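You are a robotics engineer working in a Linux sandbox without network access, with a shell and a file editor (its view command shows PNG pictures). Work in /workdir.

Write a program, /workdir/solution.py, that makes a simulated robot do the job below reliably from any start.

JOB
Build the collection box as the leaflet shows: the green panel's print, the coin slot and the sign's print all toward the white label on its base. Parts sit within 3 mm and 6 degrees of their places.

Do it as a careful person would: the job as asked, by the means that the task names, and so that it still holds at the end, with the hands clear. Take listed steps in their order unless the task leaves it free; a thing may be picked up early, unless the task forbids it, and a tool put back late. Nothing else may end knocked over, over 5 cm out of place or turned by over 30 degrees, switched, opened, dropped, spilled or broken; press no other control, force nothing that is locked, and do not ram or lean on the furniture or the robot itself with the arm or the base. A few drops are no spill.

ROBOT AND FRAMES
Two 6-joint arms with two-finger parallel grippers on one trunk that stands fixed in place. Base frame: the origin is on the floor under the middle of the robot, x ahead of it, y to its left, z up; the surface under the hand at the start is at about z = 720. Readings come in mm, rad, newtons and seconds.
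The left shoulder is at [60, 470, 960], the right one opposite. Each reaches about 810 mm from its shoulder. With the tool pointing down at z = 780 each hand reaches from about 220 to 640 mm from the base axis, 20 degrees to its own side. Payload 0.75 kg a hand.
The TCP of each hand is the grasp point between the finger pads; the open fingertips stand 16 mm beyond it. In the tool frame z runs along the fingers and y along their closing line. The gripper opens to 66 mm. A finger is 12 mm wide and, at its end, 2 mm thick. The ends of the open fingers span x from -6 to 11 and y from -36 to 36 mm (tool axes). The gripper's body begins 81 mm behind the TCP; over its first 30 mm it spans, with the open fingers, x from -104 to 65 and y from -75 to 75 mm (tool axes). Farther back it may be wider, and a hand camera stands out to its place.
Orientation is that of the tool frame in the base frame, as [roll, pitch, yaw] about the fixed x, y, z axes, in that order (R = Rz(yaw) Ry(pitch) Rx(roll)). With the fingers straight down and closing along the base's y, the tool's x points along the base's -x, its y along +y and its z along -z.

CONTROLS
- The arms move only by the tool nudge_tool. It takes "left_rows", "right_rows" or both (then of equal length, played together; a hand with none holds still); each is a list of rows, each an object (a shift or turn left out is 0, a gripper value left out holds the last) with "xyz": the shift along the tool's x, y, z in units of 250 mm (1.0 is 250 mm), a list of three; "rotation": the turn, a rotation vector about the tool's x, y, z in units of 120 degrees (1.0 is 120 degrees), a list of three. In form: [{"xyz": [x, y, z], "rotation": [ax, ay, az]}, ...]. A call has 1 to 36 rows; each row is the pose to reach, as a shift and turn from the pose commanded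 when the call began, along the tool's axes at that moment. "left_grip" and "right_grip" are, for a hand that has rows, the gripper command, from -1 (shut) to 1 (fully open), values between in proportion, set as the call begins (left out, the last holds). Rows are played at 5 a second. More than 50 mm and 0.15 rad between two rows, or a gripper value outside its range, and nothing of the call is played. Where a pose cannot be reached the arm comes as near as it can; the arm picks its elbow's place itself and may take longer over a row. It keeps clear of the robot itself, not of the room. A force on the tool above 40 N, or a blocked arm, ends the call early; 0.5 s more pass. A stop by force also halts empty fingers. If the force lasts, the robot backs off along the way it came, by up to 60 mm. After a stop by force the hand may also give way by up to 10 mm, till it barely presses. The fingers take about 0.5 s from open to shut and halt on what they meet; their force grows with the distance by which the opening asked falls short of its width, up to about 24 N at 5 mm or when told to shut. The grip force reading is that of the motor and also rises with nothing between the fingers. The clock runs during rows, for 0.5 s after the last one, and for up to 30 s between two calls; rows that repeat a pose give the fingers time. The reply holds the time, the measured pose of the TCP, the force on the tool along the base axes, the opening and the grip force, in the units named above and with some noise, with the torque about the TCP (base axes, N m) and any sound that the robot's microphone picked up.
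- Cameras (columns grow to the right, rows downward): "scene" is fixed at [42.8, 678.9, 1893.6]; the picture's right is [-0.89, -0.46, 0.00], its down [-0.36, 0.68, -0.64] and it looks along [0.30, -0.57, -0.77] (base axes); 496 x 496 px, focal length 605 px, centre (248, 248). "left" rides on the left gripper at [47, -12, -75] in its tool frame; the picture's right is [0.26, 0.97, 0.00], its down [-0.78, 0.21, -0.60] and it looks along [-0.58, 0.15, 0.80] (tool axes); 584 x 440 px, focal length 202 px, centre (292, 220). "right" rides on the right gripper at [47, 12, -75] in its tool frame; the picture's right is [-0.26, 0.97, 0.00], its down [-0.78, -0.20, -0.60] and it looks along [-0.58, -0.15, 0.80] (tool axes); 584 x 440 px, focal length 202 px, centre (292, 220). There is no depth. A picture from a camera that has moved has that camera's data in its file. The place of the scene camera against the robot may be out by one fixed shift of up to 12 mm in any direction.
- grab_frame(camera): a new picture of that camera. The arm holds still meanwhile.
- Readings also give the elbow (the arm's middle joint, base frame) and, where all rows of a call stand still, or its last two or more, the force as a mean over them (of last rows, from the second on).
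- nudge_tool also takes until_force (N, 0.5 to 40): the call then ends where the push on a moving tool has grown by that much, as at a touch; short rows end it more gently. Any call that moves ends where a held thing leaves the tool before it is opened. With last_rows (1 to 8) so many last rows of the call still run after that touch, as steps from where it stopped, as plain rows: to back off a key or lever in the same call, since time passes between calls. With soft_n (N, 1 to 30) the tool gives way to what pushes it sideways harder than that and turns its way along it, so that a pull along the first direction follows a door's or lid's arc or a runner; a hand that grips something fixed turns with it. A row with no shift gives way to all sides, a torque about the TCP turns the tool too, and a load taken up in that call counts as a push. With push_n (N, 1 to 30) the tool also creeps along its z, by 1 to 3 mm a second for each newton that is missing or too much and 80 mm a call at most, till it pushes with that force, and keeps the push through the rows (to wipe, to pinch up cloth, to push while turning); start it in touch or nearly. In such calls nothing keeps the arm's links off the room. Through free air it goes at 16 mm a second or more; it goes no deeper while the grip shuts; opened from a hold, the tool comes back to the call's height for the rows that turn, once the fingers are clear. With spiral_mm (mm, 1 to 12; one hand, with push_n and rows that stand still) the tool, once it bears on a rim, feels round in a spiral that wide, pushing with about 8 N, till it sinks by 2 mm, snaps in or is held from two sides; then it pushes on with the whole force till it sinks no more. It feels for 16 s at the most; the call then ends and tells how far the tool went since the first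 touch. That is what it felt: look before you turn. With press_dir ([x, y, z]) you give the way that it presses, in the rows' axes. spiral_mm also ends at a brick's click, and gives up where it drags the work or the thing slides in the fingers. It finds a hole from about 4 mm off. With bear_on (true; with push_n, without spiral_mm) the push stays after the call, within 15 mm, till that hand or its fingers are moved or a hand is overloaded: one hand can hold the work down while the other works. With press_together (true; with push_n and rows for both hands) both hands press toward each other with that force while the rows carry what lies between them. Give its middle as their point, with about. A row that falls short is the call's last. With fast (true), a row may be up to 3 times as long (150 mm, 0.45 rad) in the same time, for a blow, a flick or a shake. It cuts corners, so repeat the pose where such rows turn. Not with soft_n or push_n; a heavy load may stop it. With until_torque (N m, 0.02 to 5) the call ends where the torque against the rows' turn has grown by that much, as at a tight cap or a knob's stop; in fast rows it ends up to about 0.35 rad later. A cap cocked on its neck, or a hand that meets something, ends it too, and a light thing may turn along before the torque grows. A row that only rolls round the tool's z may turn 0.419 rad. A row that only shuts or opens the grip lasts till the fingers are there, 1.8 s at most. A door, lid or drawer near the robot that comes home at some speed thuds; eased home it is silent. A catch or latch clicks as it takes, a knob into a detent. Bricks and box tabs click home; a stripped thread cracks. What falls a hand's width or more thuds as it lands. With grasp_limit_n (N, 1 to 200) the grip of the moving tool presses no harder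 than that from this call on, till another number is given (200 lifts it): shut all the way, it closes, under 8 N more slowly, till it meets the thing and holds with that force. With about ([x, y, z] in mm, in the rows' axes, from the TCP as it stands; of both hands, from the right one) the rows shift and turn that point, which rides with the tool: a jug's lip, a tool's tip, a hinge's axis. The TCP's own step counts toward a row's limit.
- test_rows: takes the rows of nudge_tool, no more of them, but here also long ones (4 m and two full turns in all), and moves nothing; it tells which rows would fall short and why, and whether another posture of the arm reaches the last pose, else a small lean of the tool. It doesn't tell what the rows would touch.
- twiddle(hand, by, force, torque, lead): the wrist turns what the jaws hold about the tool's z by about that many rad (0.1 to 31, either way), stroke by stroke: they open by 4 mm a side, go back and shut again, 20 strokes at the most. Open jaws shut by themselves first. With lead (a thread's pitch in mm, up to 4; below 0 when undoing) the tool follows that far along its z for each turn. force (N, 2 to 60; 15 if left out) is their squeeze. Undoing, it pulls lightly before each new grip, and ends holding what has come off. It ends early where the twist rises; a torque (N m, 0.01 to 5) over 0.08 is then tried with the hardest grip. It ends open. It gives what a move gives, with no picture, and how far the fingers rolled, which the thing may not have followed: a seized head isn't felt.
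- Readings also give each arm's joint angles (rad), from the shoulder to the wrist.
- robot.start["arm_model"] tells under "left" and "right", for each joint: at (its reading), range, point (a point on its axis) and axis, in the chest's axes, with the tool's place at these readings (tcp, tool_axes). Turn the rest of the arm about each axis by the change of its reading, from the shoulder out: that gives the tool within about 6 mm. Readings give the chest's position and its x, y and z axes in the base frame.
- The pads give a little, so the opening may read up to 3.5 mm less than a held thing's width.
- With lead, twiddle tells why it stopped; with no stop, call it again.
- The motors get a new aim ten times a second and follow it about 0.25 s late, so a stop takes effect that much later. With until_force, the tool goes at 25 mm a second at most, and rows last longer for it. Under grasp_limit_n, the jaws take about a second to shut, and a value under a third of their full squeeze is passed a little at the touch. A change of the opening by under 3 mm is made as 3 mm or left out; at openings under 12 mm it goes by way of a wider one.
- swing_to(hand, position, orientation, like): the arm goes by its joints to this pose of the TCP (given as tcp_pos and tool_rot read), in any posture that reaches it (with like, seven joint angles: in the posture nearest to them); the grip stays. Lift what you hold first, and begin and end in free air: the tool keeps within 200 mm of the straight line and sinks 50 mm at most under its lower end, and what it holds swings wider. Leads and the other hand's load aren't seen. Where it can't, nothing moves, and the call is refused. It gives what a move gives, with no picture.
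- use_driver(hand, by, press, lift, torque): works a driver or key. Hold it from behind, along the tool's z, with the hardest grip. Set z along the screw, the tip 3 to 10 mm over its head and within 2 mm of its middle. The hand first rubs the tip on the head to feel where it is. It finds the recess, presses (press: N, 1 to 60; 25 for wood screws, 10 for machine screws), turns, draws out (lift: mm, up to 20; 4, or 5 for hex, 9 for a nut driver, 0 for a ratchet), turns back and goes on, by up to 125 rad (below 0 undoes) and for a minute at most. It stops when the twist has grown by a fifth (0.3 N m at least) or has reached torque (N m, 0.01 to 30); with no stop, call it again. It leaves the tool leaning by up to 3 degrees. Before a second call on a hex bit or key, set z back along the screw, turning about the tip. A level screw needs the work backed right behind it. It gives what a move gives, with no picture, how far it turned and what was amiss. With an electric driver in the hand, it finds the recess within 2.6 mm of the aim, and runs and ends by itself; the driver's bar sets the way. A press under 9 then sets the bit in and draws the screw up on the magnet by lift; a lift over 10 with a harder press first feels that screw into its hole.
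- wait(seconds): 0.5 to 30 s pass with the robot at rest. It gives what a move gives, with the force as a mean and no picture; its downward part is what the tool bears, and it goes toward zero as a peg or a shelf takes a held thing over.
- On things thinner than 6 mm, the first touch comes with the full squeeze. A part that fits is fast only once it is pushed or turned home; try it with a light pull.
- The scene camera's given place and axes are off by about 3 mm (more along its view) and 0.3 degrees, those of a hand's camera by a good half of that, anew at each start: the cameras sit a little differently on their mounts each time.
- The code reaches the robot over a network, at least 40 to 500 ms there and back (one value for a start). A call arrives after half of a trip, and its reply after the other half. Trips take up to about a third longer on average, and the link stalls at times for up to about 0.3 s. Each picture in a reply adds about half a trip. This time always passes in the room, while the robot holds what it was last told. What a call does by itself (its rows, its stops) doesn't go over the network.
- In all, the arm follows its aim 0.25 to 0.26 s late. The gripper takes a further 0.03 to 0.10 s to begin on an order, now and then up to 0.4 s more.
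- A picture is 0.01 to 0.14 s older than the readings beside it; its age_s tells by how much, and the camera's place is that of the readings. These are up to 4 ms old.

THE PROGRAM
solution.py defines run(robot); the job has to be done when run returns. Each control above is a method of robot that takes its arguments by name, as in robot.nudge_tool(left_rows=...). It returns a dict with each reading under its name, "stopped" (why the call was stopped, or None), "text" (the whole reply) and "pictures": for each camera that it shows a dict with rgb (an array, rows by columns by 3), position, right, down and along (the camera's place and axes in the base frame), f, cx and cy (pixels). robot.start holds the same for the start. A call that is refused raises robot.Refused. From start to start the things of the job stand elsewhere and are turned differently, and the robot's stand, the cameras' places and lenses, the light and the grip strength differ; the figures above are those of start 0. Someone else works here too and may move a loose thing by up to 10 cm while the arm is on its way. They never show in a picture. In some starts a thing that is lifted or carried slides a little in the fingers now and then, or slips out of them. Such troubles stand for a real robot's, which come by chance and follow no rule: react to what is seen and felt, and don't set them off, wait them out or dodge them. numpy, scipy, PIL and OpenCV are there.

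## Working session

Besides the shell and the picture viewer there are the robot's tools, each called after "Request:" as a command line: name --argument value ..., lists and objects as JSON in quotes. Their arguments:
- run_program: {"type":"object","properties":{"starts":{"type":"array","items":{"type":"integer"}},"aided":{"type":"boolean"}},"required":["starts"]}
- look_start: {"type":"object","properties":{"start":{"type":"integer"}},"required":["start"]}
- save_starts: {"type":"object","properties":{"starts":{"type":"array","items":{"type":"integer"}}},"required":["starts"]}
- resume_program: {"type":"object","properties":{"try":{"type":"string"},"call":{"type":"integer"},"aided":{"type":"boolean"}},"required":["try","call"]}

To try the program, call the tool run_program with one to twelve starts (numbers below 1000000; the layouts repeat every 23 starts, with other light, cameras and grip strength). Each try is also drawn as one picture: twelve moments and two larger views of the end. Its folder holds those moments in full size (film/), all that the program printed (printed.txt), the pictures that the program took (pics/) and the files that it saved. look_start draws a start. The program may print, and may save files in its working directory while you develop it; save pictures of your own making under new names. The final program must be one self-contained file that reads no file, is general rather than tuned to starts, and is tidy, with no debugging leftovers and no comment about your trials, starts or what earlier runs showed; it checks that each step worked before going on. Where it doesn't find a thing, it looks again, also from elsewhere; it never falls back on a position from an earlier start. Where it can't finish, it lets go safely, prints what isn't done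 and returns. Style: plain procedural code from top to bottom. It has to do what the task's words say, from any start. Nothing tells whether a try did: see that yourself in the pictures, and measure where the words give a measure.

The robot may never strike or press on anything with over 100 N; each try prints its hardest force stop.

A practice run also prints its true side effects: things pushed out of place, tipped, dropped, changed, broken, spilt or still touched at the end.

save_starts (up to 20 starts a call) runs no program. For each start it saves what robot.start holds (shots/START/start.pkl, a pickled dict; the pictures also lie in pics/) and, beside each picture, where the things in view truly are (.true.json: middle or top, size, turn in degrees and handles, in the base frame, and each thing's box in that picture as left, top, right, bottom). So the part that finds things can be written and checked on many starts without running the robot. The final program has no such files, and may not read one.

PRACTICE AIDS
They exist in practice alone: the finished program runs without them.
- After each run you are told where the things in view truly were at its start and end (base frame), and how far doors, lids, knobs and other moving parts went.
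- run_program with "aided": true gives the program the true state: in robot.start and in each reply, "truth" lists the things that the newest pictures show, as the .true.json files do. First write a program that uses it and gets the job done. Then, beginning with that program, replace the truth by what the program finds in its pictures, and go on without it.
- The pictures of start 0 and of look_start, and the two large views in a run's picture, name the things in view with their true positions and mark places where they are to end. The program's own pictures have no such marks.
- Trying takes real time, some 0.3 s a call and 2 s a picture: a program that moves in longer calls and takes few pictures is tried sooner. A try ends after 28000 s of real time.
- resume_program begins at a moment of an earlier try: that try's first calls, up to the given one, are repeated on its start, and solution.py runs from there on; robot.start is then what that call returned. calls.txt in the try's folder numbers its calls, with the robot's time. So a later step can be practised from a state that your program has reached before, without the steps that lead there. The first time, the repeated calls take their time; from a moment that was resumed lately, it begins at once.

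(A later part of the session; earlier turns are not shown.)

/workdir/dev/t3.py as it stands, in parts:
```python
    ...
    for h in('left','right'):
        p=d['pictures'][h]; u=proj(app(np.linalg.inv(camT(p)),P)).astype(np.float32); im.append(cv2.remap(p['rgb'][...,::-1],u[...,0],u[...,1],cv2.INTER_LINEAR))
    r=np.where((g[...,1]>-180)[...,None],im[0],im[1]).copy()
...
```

View /workdir/dev/m.png

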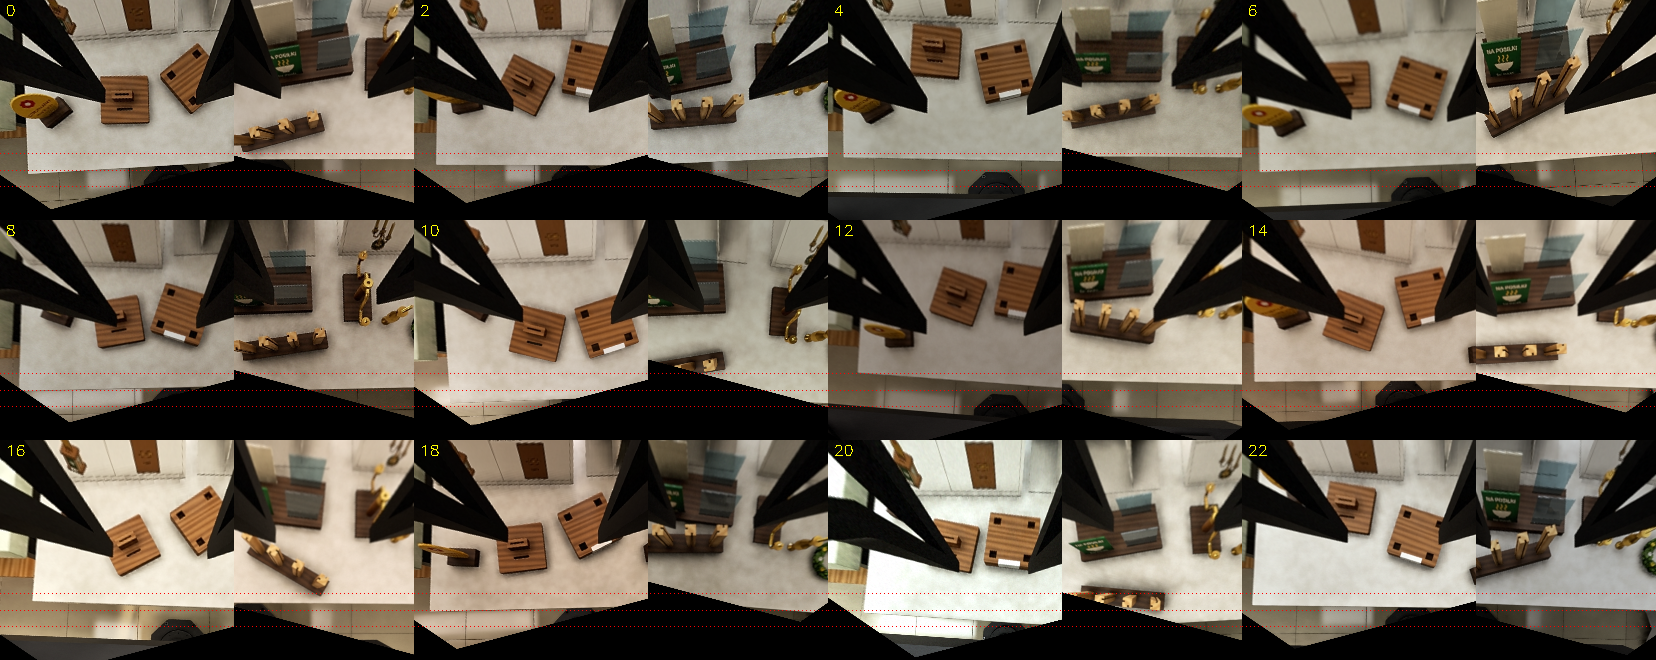

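```bash
mkdir -p /workdir/src; cd /workdir/src; cat > a_core.py <<'E'
"""Builds the collection box: four posts, four panels, the lid and the sign on the base.

The hand cameras find each part by its colours and then fit its edges.  One Kalman filter
holds the poses of the parts together with the errors of the arms and the camera mounts.
Every part goes in corner first: it is set down tilted, slid against the sides of its seat,
stood upright and pressed home.  Lengths are in mm, and turns of frames in degrees.
"""
import cv2
import numpy as np
from scipy.spatial import ConvexHull, cKDTree

TABLE = 720.0
DEG = np.pi / 180
HANDS = ("left", "right")
JOINTS = [0, 1, 3, 4, 5, 6]                      # the joints that move, of the seven that are read
PLAY = np.array([4, 11, 7, 2, 2.5, 4.5]) / 1000  # rad by which friction lets each joint trail its aim
SAG = 4.2e-5                                     # rad that a joint sinks per mm of lever arm
DOWN = np.diag([-1.0, 1, -1, 1])                 # the tool with its fingers straight down
PINCH = np.array([3.5, 0, 16])                   # where the fingertips meet, in the tool frame

POSTS = ["post 1", "post 2", "post 3", "post 4"]
PANELS = ["back panel", "first pane", "second pane", "front panel"]
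NODES = [*HANDS, "left camera", "right camera", "base", "post block", "panel block", "sign block",
         *POSTS, *PANELS, "lid", "sign"]

world = {}    # all that is known during a run; see begin()


# ---------------------------------------------------------------- frames

def frame(shift=(0, 0, 0), turn=(0, 0, 0)):
    """The 4x4 pose of a shift and a rotation vector."""
    pose = np.eye(4)
    pose[:3, :3] = cv2.Rodrigues(np.array(turn, float) * DEG)[0]
    pose[:3, 3] = shift
    return pose


def level(x, y, z, yaw=0):
    return frame((x, y, z), (0, 0, yaw))


def inv(pose):
    return np.linalg.inv(pose)


def apply(pose, points):
    return np.asarray(points, float) @ pose[:3, :3].T + pose[:3, 3]


def turn_of(pose):
    return cv2.Rodrigues(pose[:3, :3].copy())[0].ravel() / DEG


def yaw_of(pose):
    return np.arctan2(pose[1, 0], pose[0, 0]) / DEG


def tilt_of(pose):
    return np.arccos(np.clip(pose[2, 2], -1, 1)) / DEG


def skew(v):
    return np.array([[0, -v[2], v[1]], [v[2], 0, -v[0]], [-v[1], v[0], 0]])


def norm(v):
    return np.linalg.norm(v, axis=-1)


def between(a, b, share):
    """The pose at a share of the straight way from a to b."""
    step = inv(a) @ b
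    return a @ frame(step[:3, 3] * share, turn_of(step) * share)


def raised(pose, height):
    return frame((0, 0, height)) @ pose


# ---------------------------------------------------------------- shapes
# A part's frame lies in the middle of its underside; its front faces its own -y.

def ring(outline, z, trim=1.0):
    """The edges of a level outline, a little short of its corners."""
    a = np.c_[outline, np.full(len(outline), z)]
    b = np.roll(a, -1, axis=0)
    step = (b - a) / norm(b - a)[:, None] * trim
    return list(np.stack([a + step, b - step], axis=1))


def oblong(half_x, half_y, x=0, y=0):
    return np.array([(-1, -1), (1, -1), (1, 1), (-1, 1)]) * (half_x, half_y) + (x, y)


def uprights(corners, z0, z1):
    return [[(x, y, z0 + 1), (x, y, z1 - 1)] for x, y in corners]


def box_edges(outline, z0, z1, trim=1.0):
    return ring(outline, z0, trim) + ring(outline, z1, trim) + uprights(outline, z0, z1)


def solid(points, grow=-0.15):
    """The planes that bound the hull of the points."""
    return np.unique(ConvexHull(points).equations.round(5), axis=0) - (0, 0, 0, grow)


def block(outline, z0, z1, grow=-0.15):
    return solid([(x, y, z) for x, y in outline for z in (z0, z1)], grow)


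def spots(xs, ys, z):
    return np.array([(x, y, z) for x in xs for y in ys], float)


def fringe(half_x, half_y, z):
    return np.vstack([spots(np.linspace(-half_x, half_x, 7), (-half_y, half_y), z),
                      spots((-half_x, half_x), np.linspace(-half_y, half_y, 7)[1:-1], z)])


def make_shapes():
    """For each kind of thing: its sharp edges, the solids that block the view, and its colours."""
    sockets = oblong(48, 48)
    sides = np.vstack([spots((-20, 0, 20), (66,), 24), spots((-66, 66), (-20, 0, 20), 24)])
    base = dict(
        edges=ring(oblong(72, 72), 24, 7)[1:] + [[(x, -72, 24), (2 * x, -72, 24)] for x in (-32.5, 32.5)]
        + ring(oblong(30, 6.3, 0, -66.3), 24.5, 2)[1:]
        + [edge for x, y in sockets for edge in ring(oblong(10.35, 10.35, x, y), 24, 1.5)],
        solids=[block(oblong(72, 72), 0, 24)],
        colours=[("wood", np.vstack([sides, spots((-25, 0, 25), (-45, 0, 45), 24), spots((-66, 66), (-66, 66), 24)])),
                 ("table", spots((-20, -10, 0, 10, 20), (-66,), 24)), ("table", fringe(84, 84, 16)),
                 ("black", np.c_[sockets, np.full(4, 24)])])
    lid = dict(
        edges=ring(oblong(68, 68), 16.5, 7) + ring(oblong(68, 68), 0, 7)
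        + ring(oblong(27.9, 10.9, 0, 3.8), 37, 2) + ring(oblong(18.7, 2.7, 0, 3.8), 37, 0.7)
        + ring(oblong(22.6, 3.5, 0, -29.6), 16.5, 1.5),
        solids=[block(oblong(68, 68), 0, 16.5), block(oblong(27.9, 10.9, 0, 3.8), 16.5, 37)],
        colours=[("wood", fringe(60, 60, 16)), ("wood", spots((-48, 48), (-48, 48), 16)), ("table", fringe(80, 80, 10))])
    grooved = np.array([(-10, -10), (10, -10), (10, -4.5), (5, -4.5), (5, -0.5), (10, -0.5), (10, 10),
                        (-0.5, 10), (-0.5, 5), (-4.5, 5), (-4.5, 10), (-10, 10)])
    post = dict(
        edges=ring(grooved, 116, 0.9) + ring(oblong(10, 10), 0) + uprights(grooved[[0, 1, 2, 5, 6, 7, 10, 11]], 0, 116),
        solids=[block(oblong(10, 10), 0, 116)])
    panel = dict(edges=box_edges(oblong(42.5, 1.5), 0, 98), solids=[block(oblong(42.5, 1.5), 0, 98)])
    angle = np.linspace(-2.65, 2.65, 25)
    egg = np.c_[40.5 * np.sin(angle) * (1 - 0.1 * np.cos(angle)), 56 + 46 * np.cos(angle)]
    faces = [np.insert(egg, 1, y, axis=1) for y in (-2, 2)]
    sign = dict(
        edges=[edge for face in faces for edge in np.stack([face[:-1], face[1:]], axis=1)] + box_edges(oblong(18, 2), 0, 13)[:4]
        + uprights(oblong(18, 2), 0, 13),
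        solids=[solid(np.vstack(faces)), block(oblong(18, 2), 0, 16)])
    row = (-90, -30, 30, 90)
    post_block = dict(
        edges=box_edges(oblong(120, 25), 0, 26), solids=[block(oblong(120, 25), 0, 26)],
        colours=[("dark", spots(np.linspace(-112, 112, 9), (-17, 17), 26)), ("table", fringe(134, 39, 16)),
                 ("post", spots(row, (0,), 116))])
    panel_block = dict(
        edges=box_edges(oblong(120, 65), 0, 20), solids=[block(oblong(120, 65), 0, 20)],
        colours=[("dark", np.vstack([fringe(112, 57, 20), spots((0,), (-30, 0, 30), 20)])), ("table", fringe(134, 79, 12)),
                 ("green", spots((-98, -26), (-44,), 55)), ("green", spots((-98, -62, -26), (-44,), 98))])
    sign_block = dict(
        edges=box_edges(oblong(40, 20), 0, 18), solids=[block(oblong(40, 20), 0, 18)],
        colours=[("dark", spots((-33, -11, 11, 33), (-14, 14), 18)), ("table", fringe(52, 32, 12)),
                 ("yellow", spots((-32, -16, 16, 32), (0,), 62))])
    shapes = {"base": base, "lid": lid, "sign": sign, "post block": post_block, "panel block": panel_block,
              "sign block": sign_block, **dict.fromkeys(POSTS, post), **dict.fromkeys(PANELS, panel)}
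    return {name: dict(shape, edges=np.array(shape["edges"], float)) for name, shape in shapes.items()}


def make_finger():
    """The solids of the finger on the tool's +y side, from its inner face, with a margin."""
    wedge = [(8, 0, 16), (8, 2.4, 16), (-1.2, 0, 16), (-1.2, 2.4, 16),
             (17.7, 20.9, -30), (17.7, 4.5, -30), (-24, 6, -48), (-24, 28, -48)]
    barrel = [(11 + 13.5 * np.cos(a), y, -48.5 + 13.5 * np.sin(a)) for a in np.arange(-60, 91, 30) * DEG for y in (7.5, 29.5)]
    return [solid(wedge, 1.8), solid(barrel, 1.8), block(oblong(21, 10.5, -3, 18), -81, -48, 1.8)]


SHAPES = make_shapes()
FINGER = make_finger()


# ---------------------------------------------------------------- the arms

def forward(hand, joints):
    """The tool's pose at these joint angles, and the twist of each joint."""
    model = world["model"][hand]
    pose, twists = world["chest"], []
    for angle, j in zip(joints, JOINTS):
        axis, point = np.array(model["axis"][j]) / norm(model["axis"][j]), np.array(model["point"][j])
        direction = pose[:3, :3] @ axis
        twists.append(np.r_[skew(apply(pose, point)) @ direction, direction])
        step = frame(turn=axis * (angle - model["at"][j]) / DEG)
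        step[:3, 3] = point - step[:3, :3] @ point
        pose = pose @ step
    return pose @ world["tool"][hand], np.array(twists).T


def tool_rates(pose, twists):
    """How the TCP shifts and the tool turns with each joint."""
    return np.vstack([twists[:3] - skew(pose[:3, 3]) @ twists[3:], twists[3:]])


def solve(hand, pose, joints=None):
    """The joint angles for a tool pose, next to the given ones, and by how many mm they miss it."""
    fresh = joints is None
    if fresh:
        x, y = pose[:2, 3] - 200 * pose[:2, 2] - apply(world["chest"], world["model"][hand]["point"][0])[:2]
        joints = np.array([np.arctan2(y, x), 0.4, 1.3, 0, 1.3, 0])
        joints[5] = turn_of(inv(forward(hand, joints)[0]) @ pose)[2] * DEG
    scale = np.array([1, 1, 1, 200, 200, 200])
    for _ in range(30):
        now, twists = forward(hand, joints)
        error = np.r_[pose[:3, 3] - now[:3, 3], turn_of(pose @ inv(now)) * DEG] * scale
        if norm(error) < 0.02:
            break
        rates = tool_rates(now, twists) * scale[:, None]
        step = np.linalg.solve(rates.T @ rates + 4 * np.eye(6), rates.T @ error)
        joints = joints + step / max(1, abs(step).max() / 0.4)
        joints[2] = max(joints[2], 0.3)
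    if fresh:
        joints[5] = (joints[5] + np.pi) % (2 * np.pi) - np.pi
    return joints, norm(error)


def room(hand, pose):
    """How far, in rad, the arm stays from its limits, full stretch and a straight wrist at this pose."""
    joints, miss = solve(hand, pose)
    low, high = np.array(world["model"][hand]["range"])[JOINTS].T
    return min((joints - low).min(), (high - joints).min(), joints[2] - 0.35, joints[4] - 0.3) - miss / 50


def read_joints(hand):
    return np.array(world["reply"][hand + "_joint angles"])[JOINTS]


def gap(hand):
    return world["reply"][hand + "_finger_gap"]


# ---------------------------------------------------------------- the filter
# Every node has six unknown errors.  An arm's are the offsets of its joint readings;
# those of a camera or a thing are a small shift and turn against the node that carries it.

def slot(name):
    return slice(6 * NODES.index(name), 6 * NODES.index(name) + 6)


def where(name):
    if name in HANDS:
        return forward(name, read_joints(name) + world["offset"][name])[0]
    if name is None:
        return np.eye(4)
    return where(world["parent"][name]) @ world["pose"][name]


def twists_of(name):
    """How the node moves with each of the filter's errors."""
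    twists = np.zeros((6, 6 * len(NODES)))
    while name is not None and name not in HANDS:
        pose = where(name)
        axes = pose[:3, :3]
        twists[:, slot(name)] = np.block([[axes, skew(pose[:3, 3]) @ axes * DEG], [0 * axes, axes * DEG]])
        name = world["parent"][name]
    if name is not None:
        twists[:, slot(name)] = forward(name, read_joints(name) + world["offset"][name])[1] * DEG
    return twists


def loosen(name, spread):
    """Adds doubt about a node."""
    world["cov"][slot(name), slot(name)] += np.diag(np.square(spread))


def assume(name, parent, pose, spread):
    """Starts a node afresh, at a pose against its parent."""
    world["parent"][name], world["pose"][name] = parent, pose
    world["cov"][slot(name)] = 0
    world["cov"][:, slot(name)] = 0
    loosen(name, spread)


def hand_over(name, parent, spread):
    """From now on the thing rides with another node."""
    assume(name, parent, inv(where(parent)) @ where(name), spread)


def correct(errors):
    for hand in HANDS:
        world["offset"][hand] = world["offset"][hand] + errors[slot(hand)] * DEG
    for name, pose in world["pose"].items():
        world["pose"][name] = pose @ frame(*errors[slot(name)].reshape(2, 3))


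def remember():
    return {key: world[key].copy() for key in ("offset", "pose", "parent", "cov")}


def restore(memory):
    world.update({key: value.copy() for key, value in memory.items()})


def camera_pose(picture):
    pose = frame(picture["position"])
    pose[:3, :3] = np.array([picture["right"], picture["down"], picture["along"]]).T
    return frame(pose[:3, 3], turn_of(pose))


def begin(robot):
    start = robot.start
    chest = frame(start["chest position"])
    chest[:3, :3] = np.array(start["chest axes"]).T
    world.clear()
    world.update(robot=robot, reply=start, model=start["arm_model"], chest=chest, tool={}, aim={}, drift={}, white={},
                 offset={}, pose={}, parent={}, cov=np.zeros((6 * len(NODES),) * 2))
    for hand in HANDS:
        tool = frame(start["arm_model"][hand]["tcp"])
        tool[:3, :3] = np.array(start["arm_model"][hand]["tool_axes"]).T
        world["tool"][hand] = frame(tool[:3, 3], turn_of(tool))
        world["offset"][hand], world["drift"][hand] = np.zeros(6), np.zeros(6)
        world["aim"][hand] = read_joints(hand)
        loosen(hand, [1, 1.2, 1.5, 2, 2.5, 2.5])
        mount = inv(where(hand)) @ camera_pose(start["pictures"][hand])
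        assume(hand + " camera", hand, mount, [1.3, 1.3, 1.3, 0.25, 0.25, 0.25])
E
cat > b_vision.py <<'E'


# ---------------------------------------------------------------- seeing

# Colours against the table's: brightness, warmth and greenness, as logarithms.
COLOURS = {"table": (-0.1, 0, 0), "wood": (-0.75, 1.0, 0.03), "post": (-0.35, 0.7, 0.08), "dark": (-1.25, 0.5, -0.03),
           "black": (-2.3, 0.2, 0), "green": (-1.5, -0.5, 0.8), "yellow": (-0.9, 1.9, 0.65)}
COLOUR_SPREADS = {"table": (0.3, 0.12, 0.08), "wood": (0.35, 0.25, 0.1), "post": (0.3, 0.22, 0.1), "dark": (0.4, 0.25, 0.1),
                  "black": (0.6, 0.5, 0.25), "green": (0.5, 0.45, 0.3), "yellow": (0.4, 0.5, 0.25)}


def snap(hand):
    picture = world["robot"].grab_frame(camera=hand)["pictures"][hand]
    view = dict(hand=hand, camera=hand + " camera", f=picture["f"], centre=np.array([picture["cx"], picture["cy"]]) - 0.5,
                image=cv2.GaussianBlur(picture["rgb"].astype(np.float32), (0, 0), 0.6))
    if hand not in world["white"]:
        points = spots(range(280, 640, 10), range(-500, 450, 10), TABLE)
        colours = pixels_at(view, project(view, points[in_view(view, points, [])]))
        colours = colours[colours.sum(1) > np.percentile(colours.sum(1), 50)]
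        world["white"][hand] = np.median(colours, axis=0)
    view["image"] *= 200 / world["white"][hand]
    return view


def project(view, points):
    local = apply(inv(where(view["camera"])), points)
    return local[..., :2] / np.maximum(local[..., 2:], 1e-3) * view["f"] + view["centre"]


def pixels_at(view, pixels):
    grid = pixels.reshape(len(pixels), -1, 2).astype(np.float32)
    colours = cv2.remap(view["image"], grid[..., 0], grid[..., 1], cv2.INTER_CUBIC, borderMode=cv2.BORDER_REPLICATE)
    return colours.reshape(*pixels.shape[:-1], 3)


def likeness(colours, kind):
    """From 0 to 1, how much the colours look like this material."""
    red, green, blue = np.moveaxis(np.log((np.maximum(colours, 0) + 6) / 206), -1, 0)
    tone = np.stack([(red + green + blue) / 3, red - blue, green - (red + blue) / 2], axis=-1)
    return 1 / (1 + (norm((tone - COLOURS[kind]) / COLOUR_SPREADS[kind]) / 2) ** 6)


def depth_to(eye, points, pose, solids):
    """At what share of the way to each point the line of sight first meets one of the solids."""
    back = inv(pose)
    origin, depth = apply(back, eye), np.full(len(points), np.inf)
    rays = apply(back, points) - origin
    for planes in solids:
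        rates = rays @ planes[:, :3].T + 1e-9
        meets = -(planes[:, :3] @ origin + planes[:, 3]) / rates
        enter, leave = np.where(rates < 0, meets, 0).max(1), np.where(rates > 0, meets, np.inf).min(1)
        depth = np.where(enter < leave, np.minimum(depth, enter), depth)
    return depth


def in_view(view, points, things):
    """Which points lie in the picture, behind neither a gripper nor one of the things."""
    camera, pixels = where(view["camera"]), project(view, points)
    seen = ((pixels > 4) & (pixels < 2 * view["centre"] - 4)).all(1) & (apply(inv(camera), points)[:, 2] > 20)
    screens = [(where(name), SHAPES[name]["solids"]) for name in things]
    for hand in HANDS:
        screens += [(where(hand) @ np.diag([1, side, 1, 1]) @ frame((0, gap(hand) / 2, 0)), FINGER) for side in (-1, 1)]
        if hand != view["hand"]:
            screens.append((where(hand), [block(oblong(85, 75, -20), -200, -60)]))
    for pose, solids in screens:
        seen[seen] = depth_to(camera[:3, 3], points[seen], pose, solids) > 1
    return seen


def known_things():
    return [name for name in world["pose"] if name in SHAPES]


def pixel_rates(view, name, points, directions):
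    """How far each point of a thing moves in the picture, along its direction, with each error."""
    camera = where(view["camera"])
    local = apply(inv(camera), points)
    slope = np.c_[directions, -(directions * local[:, :2]).sum(1) / local[:, 2]] * view["f"] / local[:, 2:]
    slope = slope @ camera[:3, :3].T
    return np.c_[slope, np.cross(points, slope)] @ (twists_of(name) - twists_of(view["camera"]))


def edge_samples(view, name):
    """Points along the thing's visible edges: pixels, normals, rates, and the number on the same edge."""
    camera, pose = where(view["camera"]), where(name)
    edges = apply(pose, SHAPES[name]["edges"])
    counts = np.ceil(norm(edges[:, 1] - edges[:, 0]) * view["f"] / norm(edges.mean(1) - camera[:3, 3]) / 2).astype(int)
    index = np.repeat(np.arange(len(edges)), counts)
    along = (edges[:, 1] - edges[:, 0])[index]
    points = edges[index, 0] + along * np.concatenate([(np.arange(n) + 0.5) / n for n in counts])[:, None]
    pixels = project(view, points)
    tangents = project(view, points + along / counts[index, None]) - pixels
    stride = np.ceil(3.5 / (norm(tangents) + 1e-6)).astype(int)
    keep = in_view(view, points, known_things()) & (np.arange(len(index)) % stride == 0) & (norm(tangents) > 0.3)
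    index, points, pixels, tangents = index[keep], points[keep], pixels[keep], tangents[keep]
    normals = tangents[:, ::-1] * (-1, 1) / norm(tangents)[:, None]
    # Of edges that run too close together to be told apart, only those on the outline are used.
    sight = [apply(camera, np.c_[(pixels + side * normals - view["centre"]) / view["f"], np.ones(len(pixels))]) for side in (-0.4, 0.4)]
    inner = np.isfinite([depth_to(camera[:3, 3], ends, pose, SHAPES[name]["solids"]) for ends in sight]).all(0)
    a, b = cKDTree(pixels).query_pairs(4, output_type="ndarray").T
    close = (index[a] != index[b]) & (abs((normals[a] * normals[b]).sum(1)) > 0.95)
    close &= abs(((pixels[a] - pixels[b]) * normals[a]).sum(1)) < 2.5
    keep = ~(inner & np.isin(np.arange(len(index)), np.r_[a[close], b[close]]))
    index, points, pixels, normals = index[keep], points[keep], pixels[keep], normals[keep]
    return pixels, normals, pixel_rates(view, name, points, normals), np.bincount(index, minlength=1)[index]


def edge_peaks(view, pixels, normals, reach):
    """The places and strengths (0 to 1) of the clearest changes of colour along each normal."""
    steps = np.arange(-reach - 1.5, reach + 1.6, 0.5)
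    line = pixels[:, None] + steps[:, None] * normals[:, None]
    profile = np.mean([pixels_at(view, line + k * normals[:, None, ::-1] * (-1, 1)) for k in (-1.5, 0, 1.5)], axis=0)
    change = norm(profile[:, 4:] - profile[:, :-4]) * np.sqrt(150 / (profile[:, 2:-2].mean(2).clip(0) + 30))
    before, here, after = change[:, :-2], change[:, 1:-1], change[:, 2:]
    places = steps[3:-3] + 0.25 * (before - after) / np.minimum(before - 2 * here + after, -1e-6)
    strengths = np.where((here >= before) & (here > after), here ** 1.5 / (here ** 1.5 + 25 ** 1.5), 0)
    best = np.argsort(-strengths, axis=1)[:, :3 + reach // 4]
    return np.take_along_axis(places, best, 1), np.take_along_axis(strengths, best, 1)


def align(rates, places, strengths, weights, starts, widths):
    """From each start, draws the model's edges onto the peaks; gives the best end and its matches."""
    size = rates.shape[1]
    for width in widths:
        fits = strengths * np.exp(-0.5 * np.square((places - (starts @ rates.T)[..., None]) / width))
        match, target = fits.max(2), places[np.arange(len(places)), fits.argmax(2)]
        pull = (match * weights / max(1, width / 1.5) ** 2)[..., None] * rates
        information = rates.T @ pull + np.eye(size)
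        scores = 0.5 * match.sum(1) - 0.5 * np.square(starts).sum(1)
        starts = np.linalg.solve(information, (target[:, None] @ pull).transpose(0, 2, 1))[..., 0]
    best = scores.argmax()
    return starts[best], information[best], match[best], scores[best]


def fit(view, names):
    """Updates the filter from the edges of these things; gives the share of each one's edges that matched."""
    values, vectors = np.linalg.eigh(world["cov"])
    root = vectors[:, values > 1e-9] * np.sqrt(values[values > 1e-9])
    state, chance = np.zeros(root.shape[1]), np.random.default_rng(0)
    for limit, tries in ((36, 48), (8, 24), (3, 1)):
        samples = [edge_samples(view, name) for name in names]
        pixels, normals, rates, counts = map(np.concatenate, zip(*samples))
        if len(pixels) < 10:
            return dict.fromkeys(names, 0.0), 0.0
        rates = rates @ root
        sizes, modes = np.linalg.svd(rates, full_matrices=False)[1:]
        modes = modes[sizes > 0.05]
        reach = int(np.clip(3 * np.percentile(norm(rates), 90) + 2, 3, limit))
        places, strengths = edge_peaks(view, pixels, normals, reach)
        rates, now = rates @ modes.T, modes @ state
        scatter = chance.normal(size=(tries, len(now))) * np.linspace(0, 1.3, tries)[:, None]
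        scatter *= np.minimum(1, reach / 2 / (abs(scatter @ rates.T).max(1, keepdims=True) + 1e-6))
        widths = np.r_[np.geomspace(max(1, reach / 5), 0.8, 8), 0.8, 0.8]
        found, information, match, score = align(rates, places + (rates @ now)[:, None], strengths,
                                                 1 / (0.15 + 0.05 * counts), now + scatter, widths)
        correct(root @ (modes.T @ found - state))
        state = modes.T @ found
    root = root @ modes.T
    world["cov"] = world["cov"] - root @ (np.eye(len(found)) - np.linalg.inv(information)) @ root.T
    parts = np.split(match > 0.25, np.cumsum([len(sample[0]) for sample in samples])[:-1])
    return {name: part.sum() / (len(part) + 5) for name, part in zip(names, parts)}, score


def search(view, name, middle, reach):
    """The level poses near a place at which the thing's colours suit the picture best, best first."""
    cell, margin = 4, 40
    size = int(2 * reach / cell)
    axis = (np.arange(size + 2 * margin) - size / 2 - margin) * cell
    groups = []
    for kind, points in SHAPES[name]["colours"]:
        plane = spots(middle[0] + axis, middle[1] + axis, TABLE + points[0, 2])
        suits = likeness(pixels_at(view, project(view, plane).reshape(len(axis), -1, 2)), kind)
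        suits[~in_view(view, plane, []).reshape(suits.shape)] = 0.2
        groups.append((cv2.blur(suits, (2, 2)).astype(np.float32), points))
    yaws = np.arange(-180, 180, 4)
    scores = np.zeros((len(yaws), size, size), np.float32)
    for score, yaw in zip(scores, yaws):
        for suits, points in groups:
            cells = np.round(apply(level(0, 0, 0, yaw), points)[:, :2] / cell + 0.5).astype(int) + margin
            score += np.log(0.1 + sum(suits[i:i + size, j:j + size] for i, j in cells) / len(cells)) / len(groups)
    poses = []
    for _ in range(4):
        k, i, j = np.unravel_index(scores.argmax(), scores.shape)
        poses.append((np.exp(scores[k, i, j]), level(middle[0] + axis[i + margin], middle[1] + axis[j + margin], TABLE, yaws[k])))
        scores[np.arange(k - 6, k + 7) % len(yaws), max(0, i - 6):i + 7, max(0, j - 6):j + 7] = -9
    return poses


def place_seen(view, name, pose):
    """Starts a thing afresh on the table, known only by where it shows in the picture."""
    assume(name, None, pose, [60, 60, 0.2, 0.05, 0.05, 3])
    rates = pixel_rates(view, name, apply(pose, [(0, 0, 20)] * 2), np.eye(2))
    gain = world["cov"] @ rates.T
    world["cov"] = world["cov"] - gain @ np.linalg.solve(rates @ gain + 9 * np.eye(2), gain.T)
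E
cd ../dev; cat > lib.py <<'E'
# loads the sources as one module, for offline work
import glob, pickle, json, time
exec(''.join(open(f).read() for f in sorted(glob.glob('/workdir/src/[a-y]_*.py'))))
np.set_printoptions(precision=2,suppress=True,linewidth=200)
TN={'base':'collection box base','lid':'slotted lid','sign':'egg-shaped sign','sign block':'egg-shaped sign'}
def truth(s):
    t={}
    for f in glob.glob(f'/workdir/shots/{s%23}/pics/*.true.json'):
        for x in json.load(open(f))['things']: t.setdefault(x['name'],x)
    return t
def overlay(view,names=None,sc=2):
    im=cv2.resize((255*(view['image'][...,::-1].clip(0,255)/255)**.8).astype(np.uint8),None,fx=sc,fy=sc,interpolation=cv2.INTER_CUBIC)
    for n in names or known_things():
        px,nr,_,_=edge_samples(view,n)
        if not len(px): continue
        pl,st=edge_peaks(view,px,nr,3); m=(st*np.exp(-.5*(pl/.8)**2)).max(1)
        for u,k in zip(px,m): cv2.circle(im,tuple(int(a*16) for a in (u+.5)*sc-.5),12,(0,255,0) if k>.25 else (0,0,255),-1,cv2.LINE_AA,4)
    return im
E
cat > t4.py <<'E'
from lib import *
class R:
    def __init__(s,d): s.start=d
    def grab_frame(s,camera): return s.start
import sys
ims=[]
for s in range(0,23):
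    begin(R(pickle.load(open(f'../shots/{s}/start.pkl','rb')))); tr=truth(s); out=[]
    for h,names in(('left',['base','lid']),('right',['post block','panel block'])):
        v=snap(h)
        for n in names:
            t0=time.time(); c=search(v,n,(450,100 if h=='left' else -300),300); t1=time.time(); place_seen(v,n,c[0][1]); sh,sc=fit(v,[n]); t=tr[TN.get(n,n)]
            p=where(n); out.append('%s %.2f/%.2f sh%.2f e%3.0f %4.0f'%(n[:5],c[0][0],c[1][0],sh[n],norm(p[:2,3]-t['centre'][:2]),(yaw_of(p)-t['yaw']+180)%360-180))
        if s in(0,4,6): ims.append(overlay(v,names,1.3)[:400])
    print(s,' | '.join(out))
print(t1-t0,time.time()-t1)
cv2.imwrite('m.png',np.vstack([np.hstack(ims[i:i+2]) for i in(0,2,4)]))
E
python3 t4.py
```

```text
0 base 0.72/0.72 sh0.66 e213   54 | lid 0.99/0.99 sh0.78 e  8 -180 | post  0.93/0.93 sh0.81 e 12   -1 | panel 0.59/0.53 sh0.87 e 10   -0
1 base 0.69/0.68 sh0.64 e 35  -94 | lid 0.95/0.95 sh0.78 e 31   -1 | post  0.97/0.97 sh0.79 e  6    3 | panel 0.64/0.61 sh0.88 e  7    3
2 base 0.68/0.68 sh0.70 e205   74 | lid 0.88/0.88 sh0.53 e 12   89 | post  0.92/0.92 sh0.80 e 27    1 | panel 0.52/0.49 sh0.91 e  3    0
3 base 0.77/0.74 sh0.86 e  7   -3 | lid 0.88/0.88 sh0.93 e 14  176 | post  0.75/0.75 sh0.91 e  8    0 | panel 0.56/0.54 sh0.75 e  9   -1
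4 base 0.83/0.76 sh0.94 e  9    0 | lid 1.01/1.01 sh0.89 e  9  179 | post  0.91/0.91 sh0.78 e 15 -180 | panel 0.62/0.54 sh0.84 e 22   -1
5 base 0.72/0.71 sh0.25 e210  125 | lid 0.80/0.80 sh0.69 e 44   88 | post  0.91/0.91 sh0.84 e  9   -2 | panel 0.80/0.59 sh0.88 e 17   -2
6 base 0.78/0.76 sh0.91 e  9    2 | lid 0.89/0.89 sh0.63 e213 -108 | post  0.82/0.82 sh0.84 e 11    6 | panel 0.64/0.52 sh0.77 e 24    5
7 base 0.75/0.68 sh0.93 e 16   -2 | lid 0.84/0.84 sh0.77 e 10  178 | post  0.85/0.85 sh0.84 e  7   -1 | panel 0.55/0.46 sh0.88 e 10   -4
8 base 0.86/0.75 sh0.95 e 17    2 | lid 0.89/0.89 sh0.85 e 20   92 | post  0.81/0.81 sh0.84 e 20 -178 | panel 0.50/0.45 sh0.93 e  2    2
9 base 0.76/0.69 sh0.92 e 10   -3 | lid 0.94/0.94 sh0.95 e  6   -3 | post  0.90/0.90 sh0.77 e  7   -0 | panel 0.55/0.48 sh0.87 e  7   -1
10 base 0.89/0.70 sh0.95 e 13    2 | lid 0.95/0.95 sh0.70 e  6  -89 | post  0.62/0.62 sh0.58 e 45  175 | panel 0.58/0.54 sh0.92 e 22   -5
11 base 0.77/0.71 sh0.93 e  4    0 | lid 0.85/0.85 sh0.82 e  2  179 | post  0.88/0.88 sh0.78 e  5  177 | panel 0.48/0.45 sh0.93 e 13   -3
12 base 0.70/0.70 sh0.73 e160   80 | lid 1.07/1.07 sh0.79 e 32  177 | post  0.91/0.91 sh0.85 e 10  179 | panel 0.69/0.56 sh0.86 e 11   -4
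13 base 0.77/0.73 sh0.94 e 21   -1 | lid 0.92/0.92 sh0.81 e 24  -92 | post  0.93/0.93 sh0.79 e  7   -1 | panel 0.46/0.45 sh0.92 e  6    0
14 base 0.69/0.68 sh0.93 e  8   -2 | lid 0.99/0.99 sh0.64 e 20   85 | post  0.96/0.96 sh0.94 e  8  177 | panel 0.77/0.57 sh0.86 e 11   -3
15 base 0.86/0.73 sh0.94 e  3    2 | lid 0.86/0.86 sh0.89 e  6   91 | post  0.93/0.93 sh0.81 e  5   -1 | panel 0.52/0.50 sh0.87 e  4   -1
16 base 0.70/0.68 sh0.85 e 12  180 | lid 0.90/0.90 sh0.94 e 18   -1 | post  0.89/0.89 sh0.84 e 21  180 | panel 0.48/0.46 sh0.27 e  2  -29
17 base 0.83/0.76 sh0.94 e 25    1 | lid 0.89/0.89 sh0.81 e 22   91 | post  0.94/0.94 sh0.81 e 24    3 | panel 0.67/0.60 sh0.86 e  8    1
18 base 0.75/0.74 sh0.84 e 17 -177 | lid 0.93/0.93 sh0.79 e 18   94 | post  0.84/0.84 sh0.69 e 18   -7 | panel 0.50/0.49 sh0.16 e 63  -79
19 base 0.72/0.70 sh0.86 e 10 -180 | lid 0.81/0.81 sh0.75 e184 -151 | post  0.94/0.94 sh0.84 e  8 -178 | panel 0.47/0.45 sh0.93 e  7    2
20 base 0.84/0.75 sh0.95 e 13   -3 | lid 0.87/0.87 sh0.45 e187   90 | post  0.83/0.83 sh0.94 e 12 -176 | panel 0.84/0.57 sh0.92 e  4    2
21 base 0.91/0.76 sh0.92 e 12   -3 | lid 0.84/0.84 sh0.30 e215   59 | post  0.88/0.88 sh0.75 e 13    2 | panel 0.62/0.48 sh0.88 e  8    2
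22 base 0.91/0.77 sh0.95 e  8   -1 | lid 0.85/0.85 sh0.45 e214   -6 | post  0.95/0.95 sh0.85 e  8   -3 | panel 0.66/0.57 sh0.83 e 18   -2
0.3919346332550049 0.030292987823486328
```

View /workdir/dev/m.png

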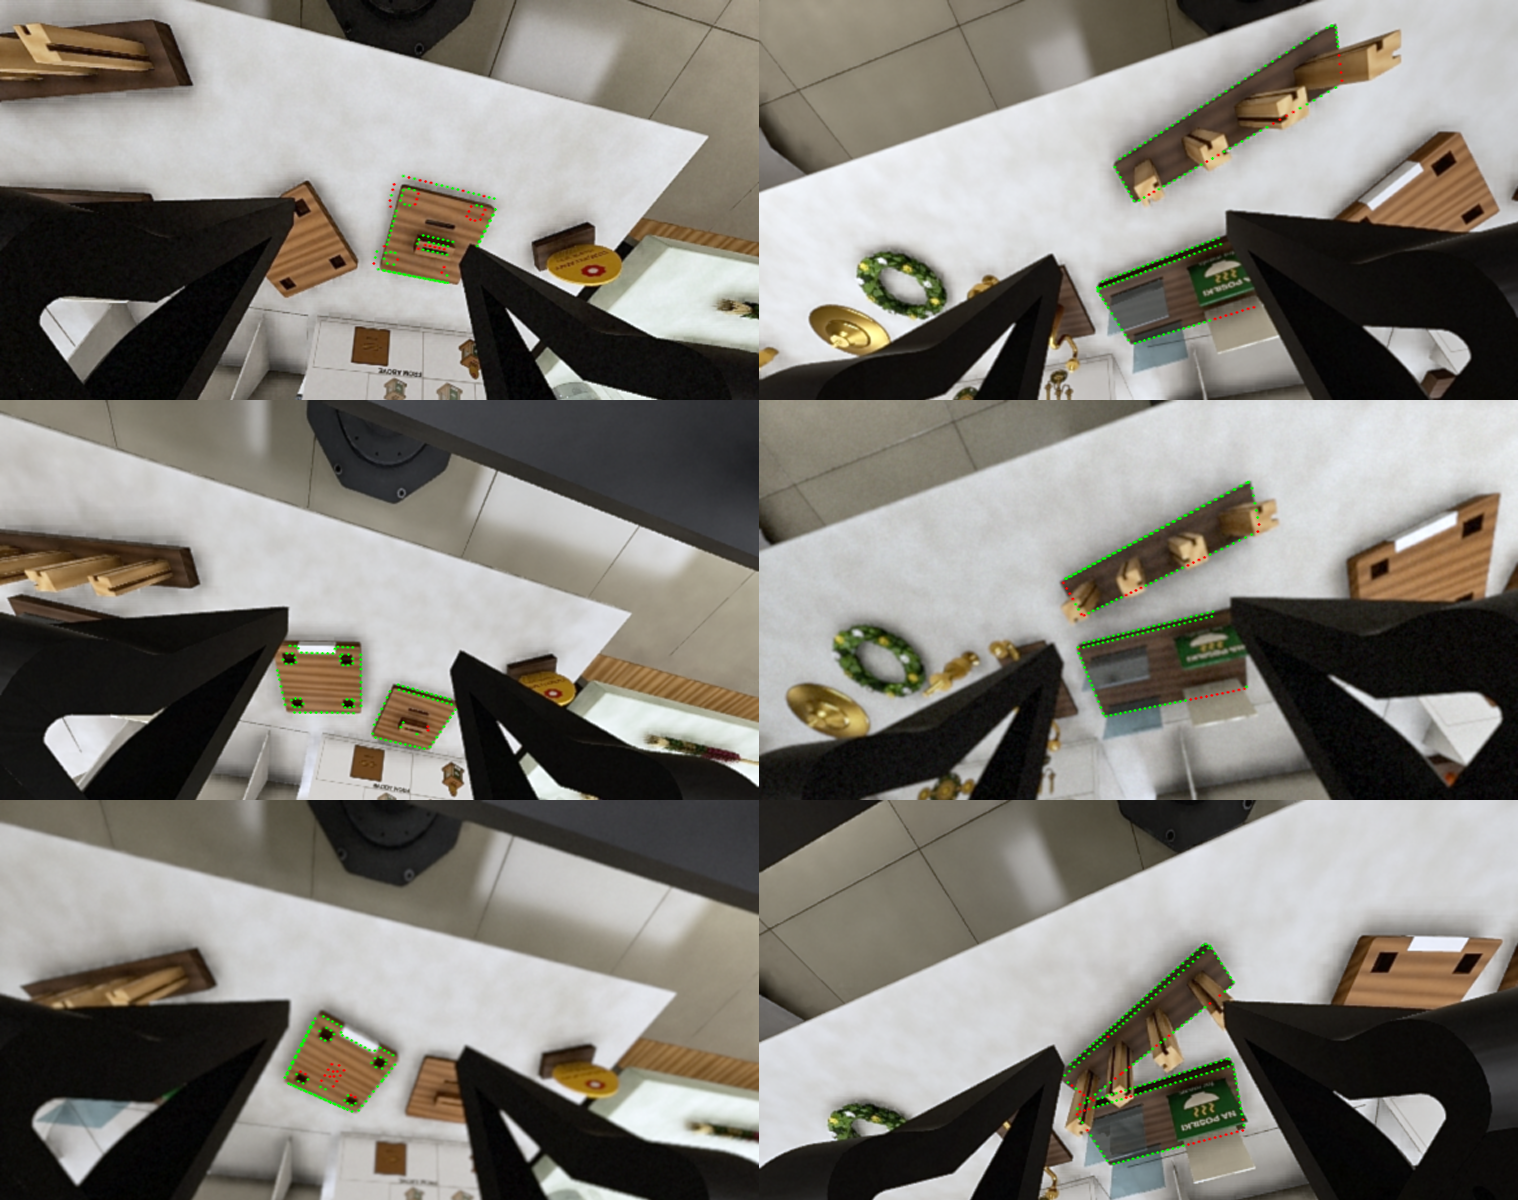

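```bash
cd /workdir/src; cat >> b_vision.py <<'E'


def agreement(view, name):
    """How well the thing's colours show where it is thought to be, and how much of it is in view."""
    others = [other for other in known_things() if other != name and world["parent"][other] != name]
    shares, cover = [], 1.0
    for kind, points in SHAPES[name]["colours"]:
        points = apply(where(name), points)
        seen = in_view(view, points, others)
        cover = min(cover, seen.mean())
        if seen.sum() > 1:
            shares.append(likeness(pixels_at(view, project(view, points[seen])), kind).mean())
    return np.prod(shares) ** (1 / 3) if shares else 0.0, cover


def detect(view, name, middle, reach):
    """Tries the likeliest poses of a thing in the picture, and keeps the best if it is good."""
    memory, tried = remember(), []
    for suits, pose in search(view, name, middle, reach):
        place_seen(view, name, pose)
        shares, score = fit(view, [name])
        colours, cover = agreement(view, name)
        tried.append((colours * shares[name] * min(1, 0.4 + cover), cover, remember()))
        restore(memory)
    quality, cover, state = max(tried, key=lambda entry: entry[0])
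    if quality > 0.55 and cover > 0.5:
        restore(state)
        return True
    return False
E
python3 - <<'E'
s=open('/workdir/src/b_vision.py').read()
s=s.replace("    for _ in range(4):\n        k, i, j","    for _ in range(8):\n        k, i, j")
open('/workdir/src/b_vision.py','w').write(s)
s=open('/workdir/src/a_core.py').read()
s=s.replace('''colours=[("wood", fringe(60, 60, 16)), ("wood", spots((-48, 48), (-48, 48), 16)), ("table", fringe(80, 80, 10))])''',
'''colours=[("wood", fringe(60, 60, 16)), ("wood", spots((-48, 48), (-48, 48), 16)), ("table", fringe(80, 80, 10)),
                 ("black", spots((-16, -8, 0, 8, 16), (-29.6,), 16)), ("black", spots((-12, -6, 0, 6, 12), (3.8,), 37))])''')
s=s.replace('tool={}, aim={}, drift={}, white={},','tool={}, white={},\n                 aim={}, goal={}, drift={},').replace('''
                 offset={}, pose''',''' offset={}, pose''')
s=s.replace('world["aim"][hand] = read_joints(hand)','world["aim"][hand] = world["goal"][hand] = read_joints(hand)')
open('/workdir/src/a_core.py','w').write(s)
E
cat > c_motion.py <<'E'


# ---------------------------------------------------------------- moving

class_free = None


def rest_offset(hand, joints):
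    """How far each joint's aim lies from the joint when friction holds it neither way."""
    return SAG * tool_rates(*forward(hand, joints))[2] + world["drift"][hand]


def play(hand, aims, opening=None, **options):
    """Sends joint aims as rows; gives why the arm stopped early, if it did."""
    if opening is not None:
        options[hand + "_grip"] = opening / 33 - 1
    while aims:
        back, rows = inv(forward(hand, world["aim"][hand])[0]), []
        while aims and len(rows) < 36 and (not rows or norm(rows[-1]["rotation"]) < 1.3):
            world["aim"][hand] = aims.pop(0)
            step = back @ forward(hand, world["aim"][hand])[0]
            rows.append({"xyz": (step[:3, 3] / 250).tolist(), "rotation": (turn_of(step) / 120).tolist()})
        before = read_joints(hand)
        world["reply"] = world["robot"].nudge_tool(**{hand + "_rows": rows}, **options)
        loosen(hand, 0.02 + 0.15 * np.sqrt(norm(read_joints(hand) - before)) * np.ones(6))
        if world["reply"]["stopped"] or "push_n" in options:
            world["goal"][hand] = read_joints(hand)
            world["aim"][hand] = read_joints(hand) + rest_offset(hand, read_joints(hand))
            return world["reply"]["stopped"]
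    return None


def move(hand, poses, pace=30, touching=False, opening=None):
    """Takes the tool along straight lines through the poses, at most pace mm a row.

    Each joint is aimed beyond its goal by its sag and its friction.  In free air the way starts
    where the arm is, and the miss at its end is learnt; in touch it goes on from the last goal.
    """
    offset = world["offset"][hand]
    joints = (world["goal"][hand] if touching else read_joints(hand)) + offset
    lead = world["aim"][hand] - (joints - offset) - rest_offset(hand, joints - offset)
    aims = []
    for pose in poses:
        first, start = joints, forward(hand, joints)[0]
        far = norm(turn_of(inv(start) @ pose)) > 20 or norm(pose[:3, 3] - start[:3, 3]) > 150
        last = solve(hand, pose, None if far else first)[0]
        rows = int(np.ceil(1.3 * max(norm(pose[:3, 3] - start[:3, 3]) / pace, abs(last - first).max() / min(0.11, pace / 100), 0.1)))
        for share in np.arange(1, rows + 1) / rows:
            share -= 0.3 * np.sin(2 * np.pi * share) / (2 * np.pi)
            guess = first + (last - first) * share
            waypoint = forward(hand, guess)[0]
            waypoint[:3, 3] = start[:3, 3] + (pose[:3, 3] - start[:3, 3]) * share
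            previous, joints = joints, solve(hand, waypoint, guess)[0]
            lead = np.clip(lead + 4 * (joints - previous), -PLAY, PLAY)
            aims.append(joints - offset + rest_offset(hand, joints - offset) + lead)
    world["goal"][hand] = joints - offset
    stopped = play(hand, in_short_steps(hand, aims + aims[-1:]), opening)
    if not touching:
        world["drift"][hand] = np.clip(world["drift"][hand] + 0.6 * (world["goal"][hand] - read_joints(hand)), -0.04, 0.04)
    return stopped


def in_short_steps(hand, aims):
    """Puts more aims in between wherever a row would be too long."""
    steps, last = [], world["aim"][hand]
    for aim in aims:
        step = inv(forward(hand, last)[0]) @ forward(hand, aim)[0]
        count = int(max(norm(step[:3, 3]) / 45, norm(turn_of(step)) / 8)) + 1
        steps += [last + (aim - last) * (k + 1) / count for k in range(count)]
        last = aim
    return steps


def settle(hand, pose, within=1.0, pace=30, opening=None):
    """Moves to a pose in free air and corrects the miss."""
    for _ in range(4):
        stopped = move(hand, [pose], pace, opening=opening)
        miss = inv(pose) @ where(hand)
        if stopped or max(norm(miss[:3, 3]), 1.5 * norm(turn_of(miss))) < within:
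            return stopped
        pace, opening = 4, None
    return None


def set_fingers(hand, opening):
    play(hand, [world["aim"][hand]] * 5, opening)


def grip_pose(point, face, lean):
    """The tool's pose for a pinch at a point: turned about the upright, then leant about its closing line."""
    return frame(point, (0, 0, face)) @ frame(turn=(0, lean, 0)) @ DOWN @ frame(-PINCH)
E
sed -i '/^class_free/,+2d' c_motion.py
cat > ../dev/wrap.py <<'E'


# ======================= development harness (not part of the final program)
import pickle, time, traceback
np.set_printoptions(precision=2, suppress=True, linewidth=220)
LOG = []; CALLS = [0]; TR = []
def state():
    s = {k: (v.copy() if hasattr(v, 'copy') else v) for k, v in world.items() if k not in ('robot', 'reply')}
    s['reply'] = {k: v for k, v in world['reply'].items() if k not in ('pictures',)}
    return s
def note(*a):
    TR.append('%3d %5.0f ' % (CALLS[0], world['reply']['clock']) + ' '.join(('%.2f' % x if isinstance(x, float) else str(x)) for x in a))
def six(T): return np.r_[T[:3, 3], turn_of(T)]
class Proxy:
    def __init__(s, r): s.r = r; s.start = r.start
    def __getattr__(s, n):
        f = getattr(s.r, n)
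        def g(**k):
            if n == 'grab_frame' and LOG and 'after' not in LOG[-1]: LOG[-1]['after'] = state()
            r = f(**k); CALLS[0] += 1
            if n == 'grab_frame':
                p = r['pictures'][k['camera']]
                LOG.append(dict(call=CALLS[0], hand=k['camera'], before=state(), pic={a: b for a, b in p.items() if a != 'rgb'}, truth=r.get('truth'), fits=[]))
            else:
                snd = [l for l in r['text'].split('\n') if any(w in l.lower() for w in ('sound', 'hear', 'click', 'thud'))]
                if r.get('stopped') or snd: note('REPLY', n, r.get('stopped'), snd)
            return r
        return g
_fit, _move, _detect, _run = fit, move, detect, run
QUIET = [0]
def fit(view, names):
    b = {n: inv(where(view['camera'])) @ where(n) for n in names}
    r = _fit(view, names)
    if not QUIET[0]:
        note('fit', view['hand'][0], ' '.join('%s=%.2f(%.1f)' % (n, r[0][n], norm(apply(inv(where(view['camera'])) @ where(n), (0, 0, 20)) - apply(b[n], (0, 0, 20)))) for n in names))
        LOG[-1]['fits'].append(list(names))
    return r
def detect(view, name, *a):
    QUIET[0] += 1; r = _detect(view, name, *a); QUIET[0] -= 1
    note('detect', name, r, six(where(name)) if r else ''); return r
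MOVES = []
def move(hand, poses, *a, **k):
    q0 = read_joints(hand); r = _move(hand, poses, *a, **k)
    m = where(hand) @ inv(poses[-1]); e = np.r_[where(hand)[:3, 3] - poses[-1][:3, 3], turn_of(m)]
    MOVES.append((CALLS[0], hand, q0, read_joints(hand), world['goal'][hand], world['aim'][hand], e, k.get('touching', False)))
    if VERBOSE: note('  move', hand[0], e.round(1), np.round(world['reply'][hand + '_wrist_force']))
    return r
def checkpoint(tag):
    pickle.dump(state(), open('ck_%s.pkl' % tag, 'wb')); note('CHECKPOINT', tag, 'call', CALLS[0])
def resume(robot, path):
    world.clear(); world.update(pickle.load(open(path, 'rb'))); world['robot'] = robot
def run(robot):
    t0 = time.process_time()
    try:
        _run(Proxy(robot))
    except Exception:
        TR.append(traceback.format_exc()); print(traceback.format_exc()[-600:])
    finally:
        if LOG and 'after' not in LOG[-1]: LOG[-1]['after'] = state()
        note('END cpu', time.process_time() - t0, {h: (world['offset'][h] / DEG).round(1) for h in HANDS})
        pickle.dump((LOG, MOVES, state()), open('log.pkl', 'wb')); open('trace.txt', 'w').write('\n'.join(TR) + '\n')
E
cat > ../dev/build.sh <<'E'
#!/bin/bash
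# build.sh [experiment file]   -> solution.py with the dev harness;  build.sh final -> the tidy program
cd /workdir
if [ "$1" = final ]; then cat src/[a-y]_*.py > solution.py
else (cat src/[a-y]_*.py; echo; echo "VERBOSE = ${V:-0}"; [ -n "$1" ] && cat "$1"; cat dev/wrap.py) > solution.py; fi
python3 -c "import ast;ast.parse(open('solution.py').read())" && wc -l solution.py
E
chmod +x ../dev/build.sh
cat > ../dev/x1.py <<'E'
def run(robot):
    begin(robot)
    for hand, poses, names in (("left", [(330, 60, 1000, 0, -24), (330, 60, 1000, 0, -5), (340, 280, 1000, 0, -20)], ["base", "lid", "sign block"]),
                               ("right", [(330, -330, 1020, 0, -24), (330, -330, 1020, 0, -3), (330, -130, 1000, 10, -24)], ["post block", "panel block"])):
        for x, y, z, yaw, lean in poses:
            move(hand, [grip_pose((x, y, z), yaw, lean)])
            view = snap(hand)
            for name in names:
                if name not in world["pose"]:
                    detect(view, name, (460, y), 300)
            fit(view, known_things())
    for hand, name, z, faces in (("left", "lid", 90, (0, 90, 180)), ("left", "sign block", 150, (0, 90, 180)), ("right", "post block", 160, (0, 180)), ("right", "panel block", 150, (0, 90, 180))):
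        if name not in world["pose"]: continue
        for face in faces:
            opts = [where(name) @ grip_pose((0, 0, z), face, lean) for lean in (0, 10, -10, 20, -20)]
            opts = [p for p in opts if room(hand, p) > .05]
            if opts:
                settle(hand, opts[0]); fit(snap(hand), [name])
E
cd ../dev; V=1 ./build.sh dev/x1.py
```

```text
717 solution.py
```

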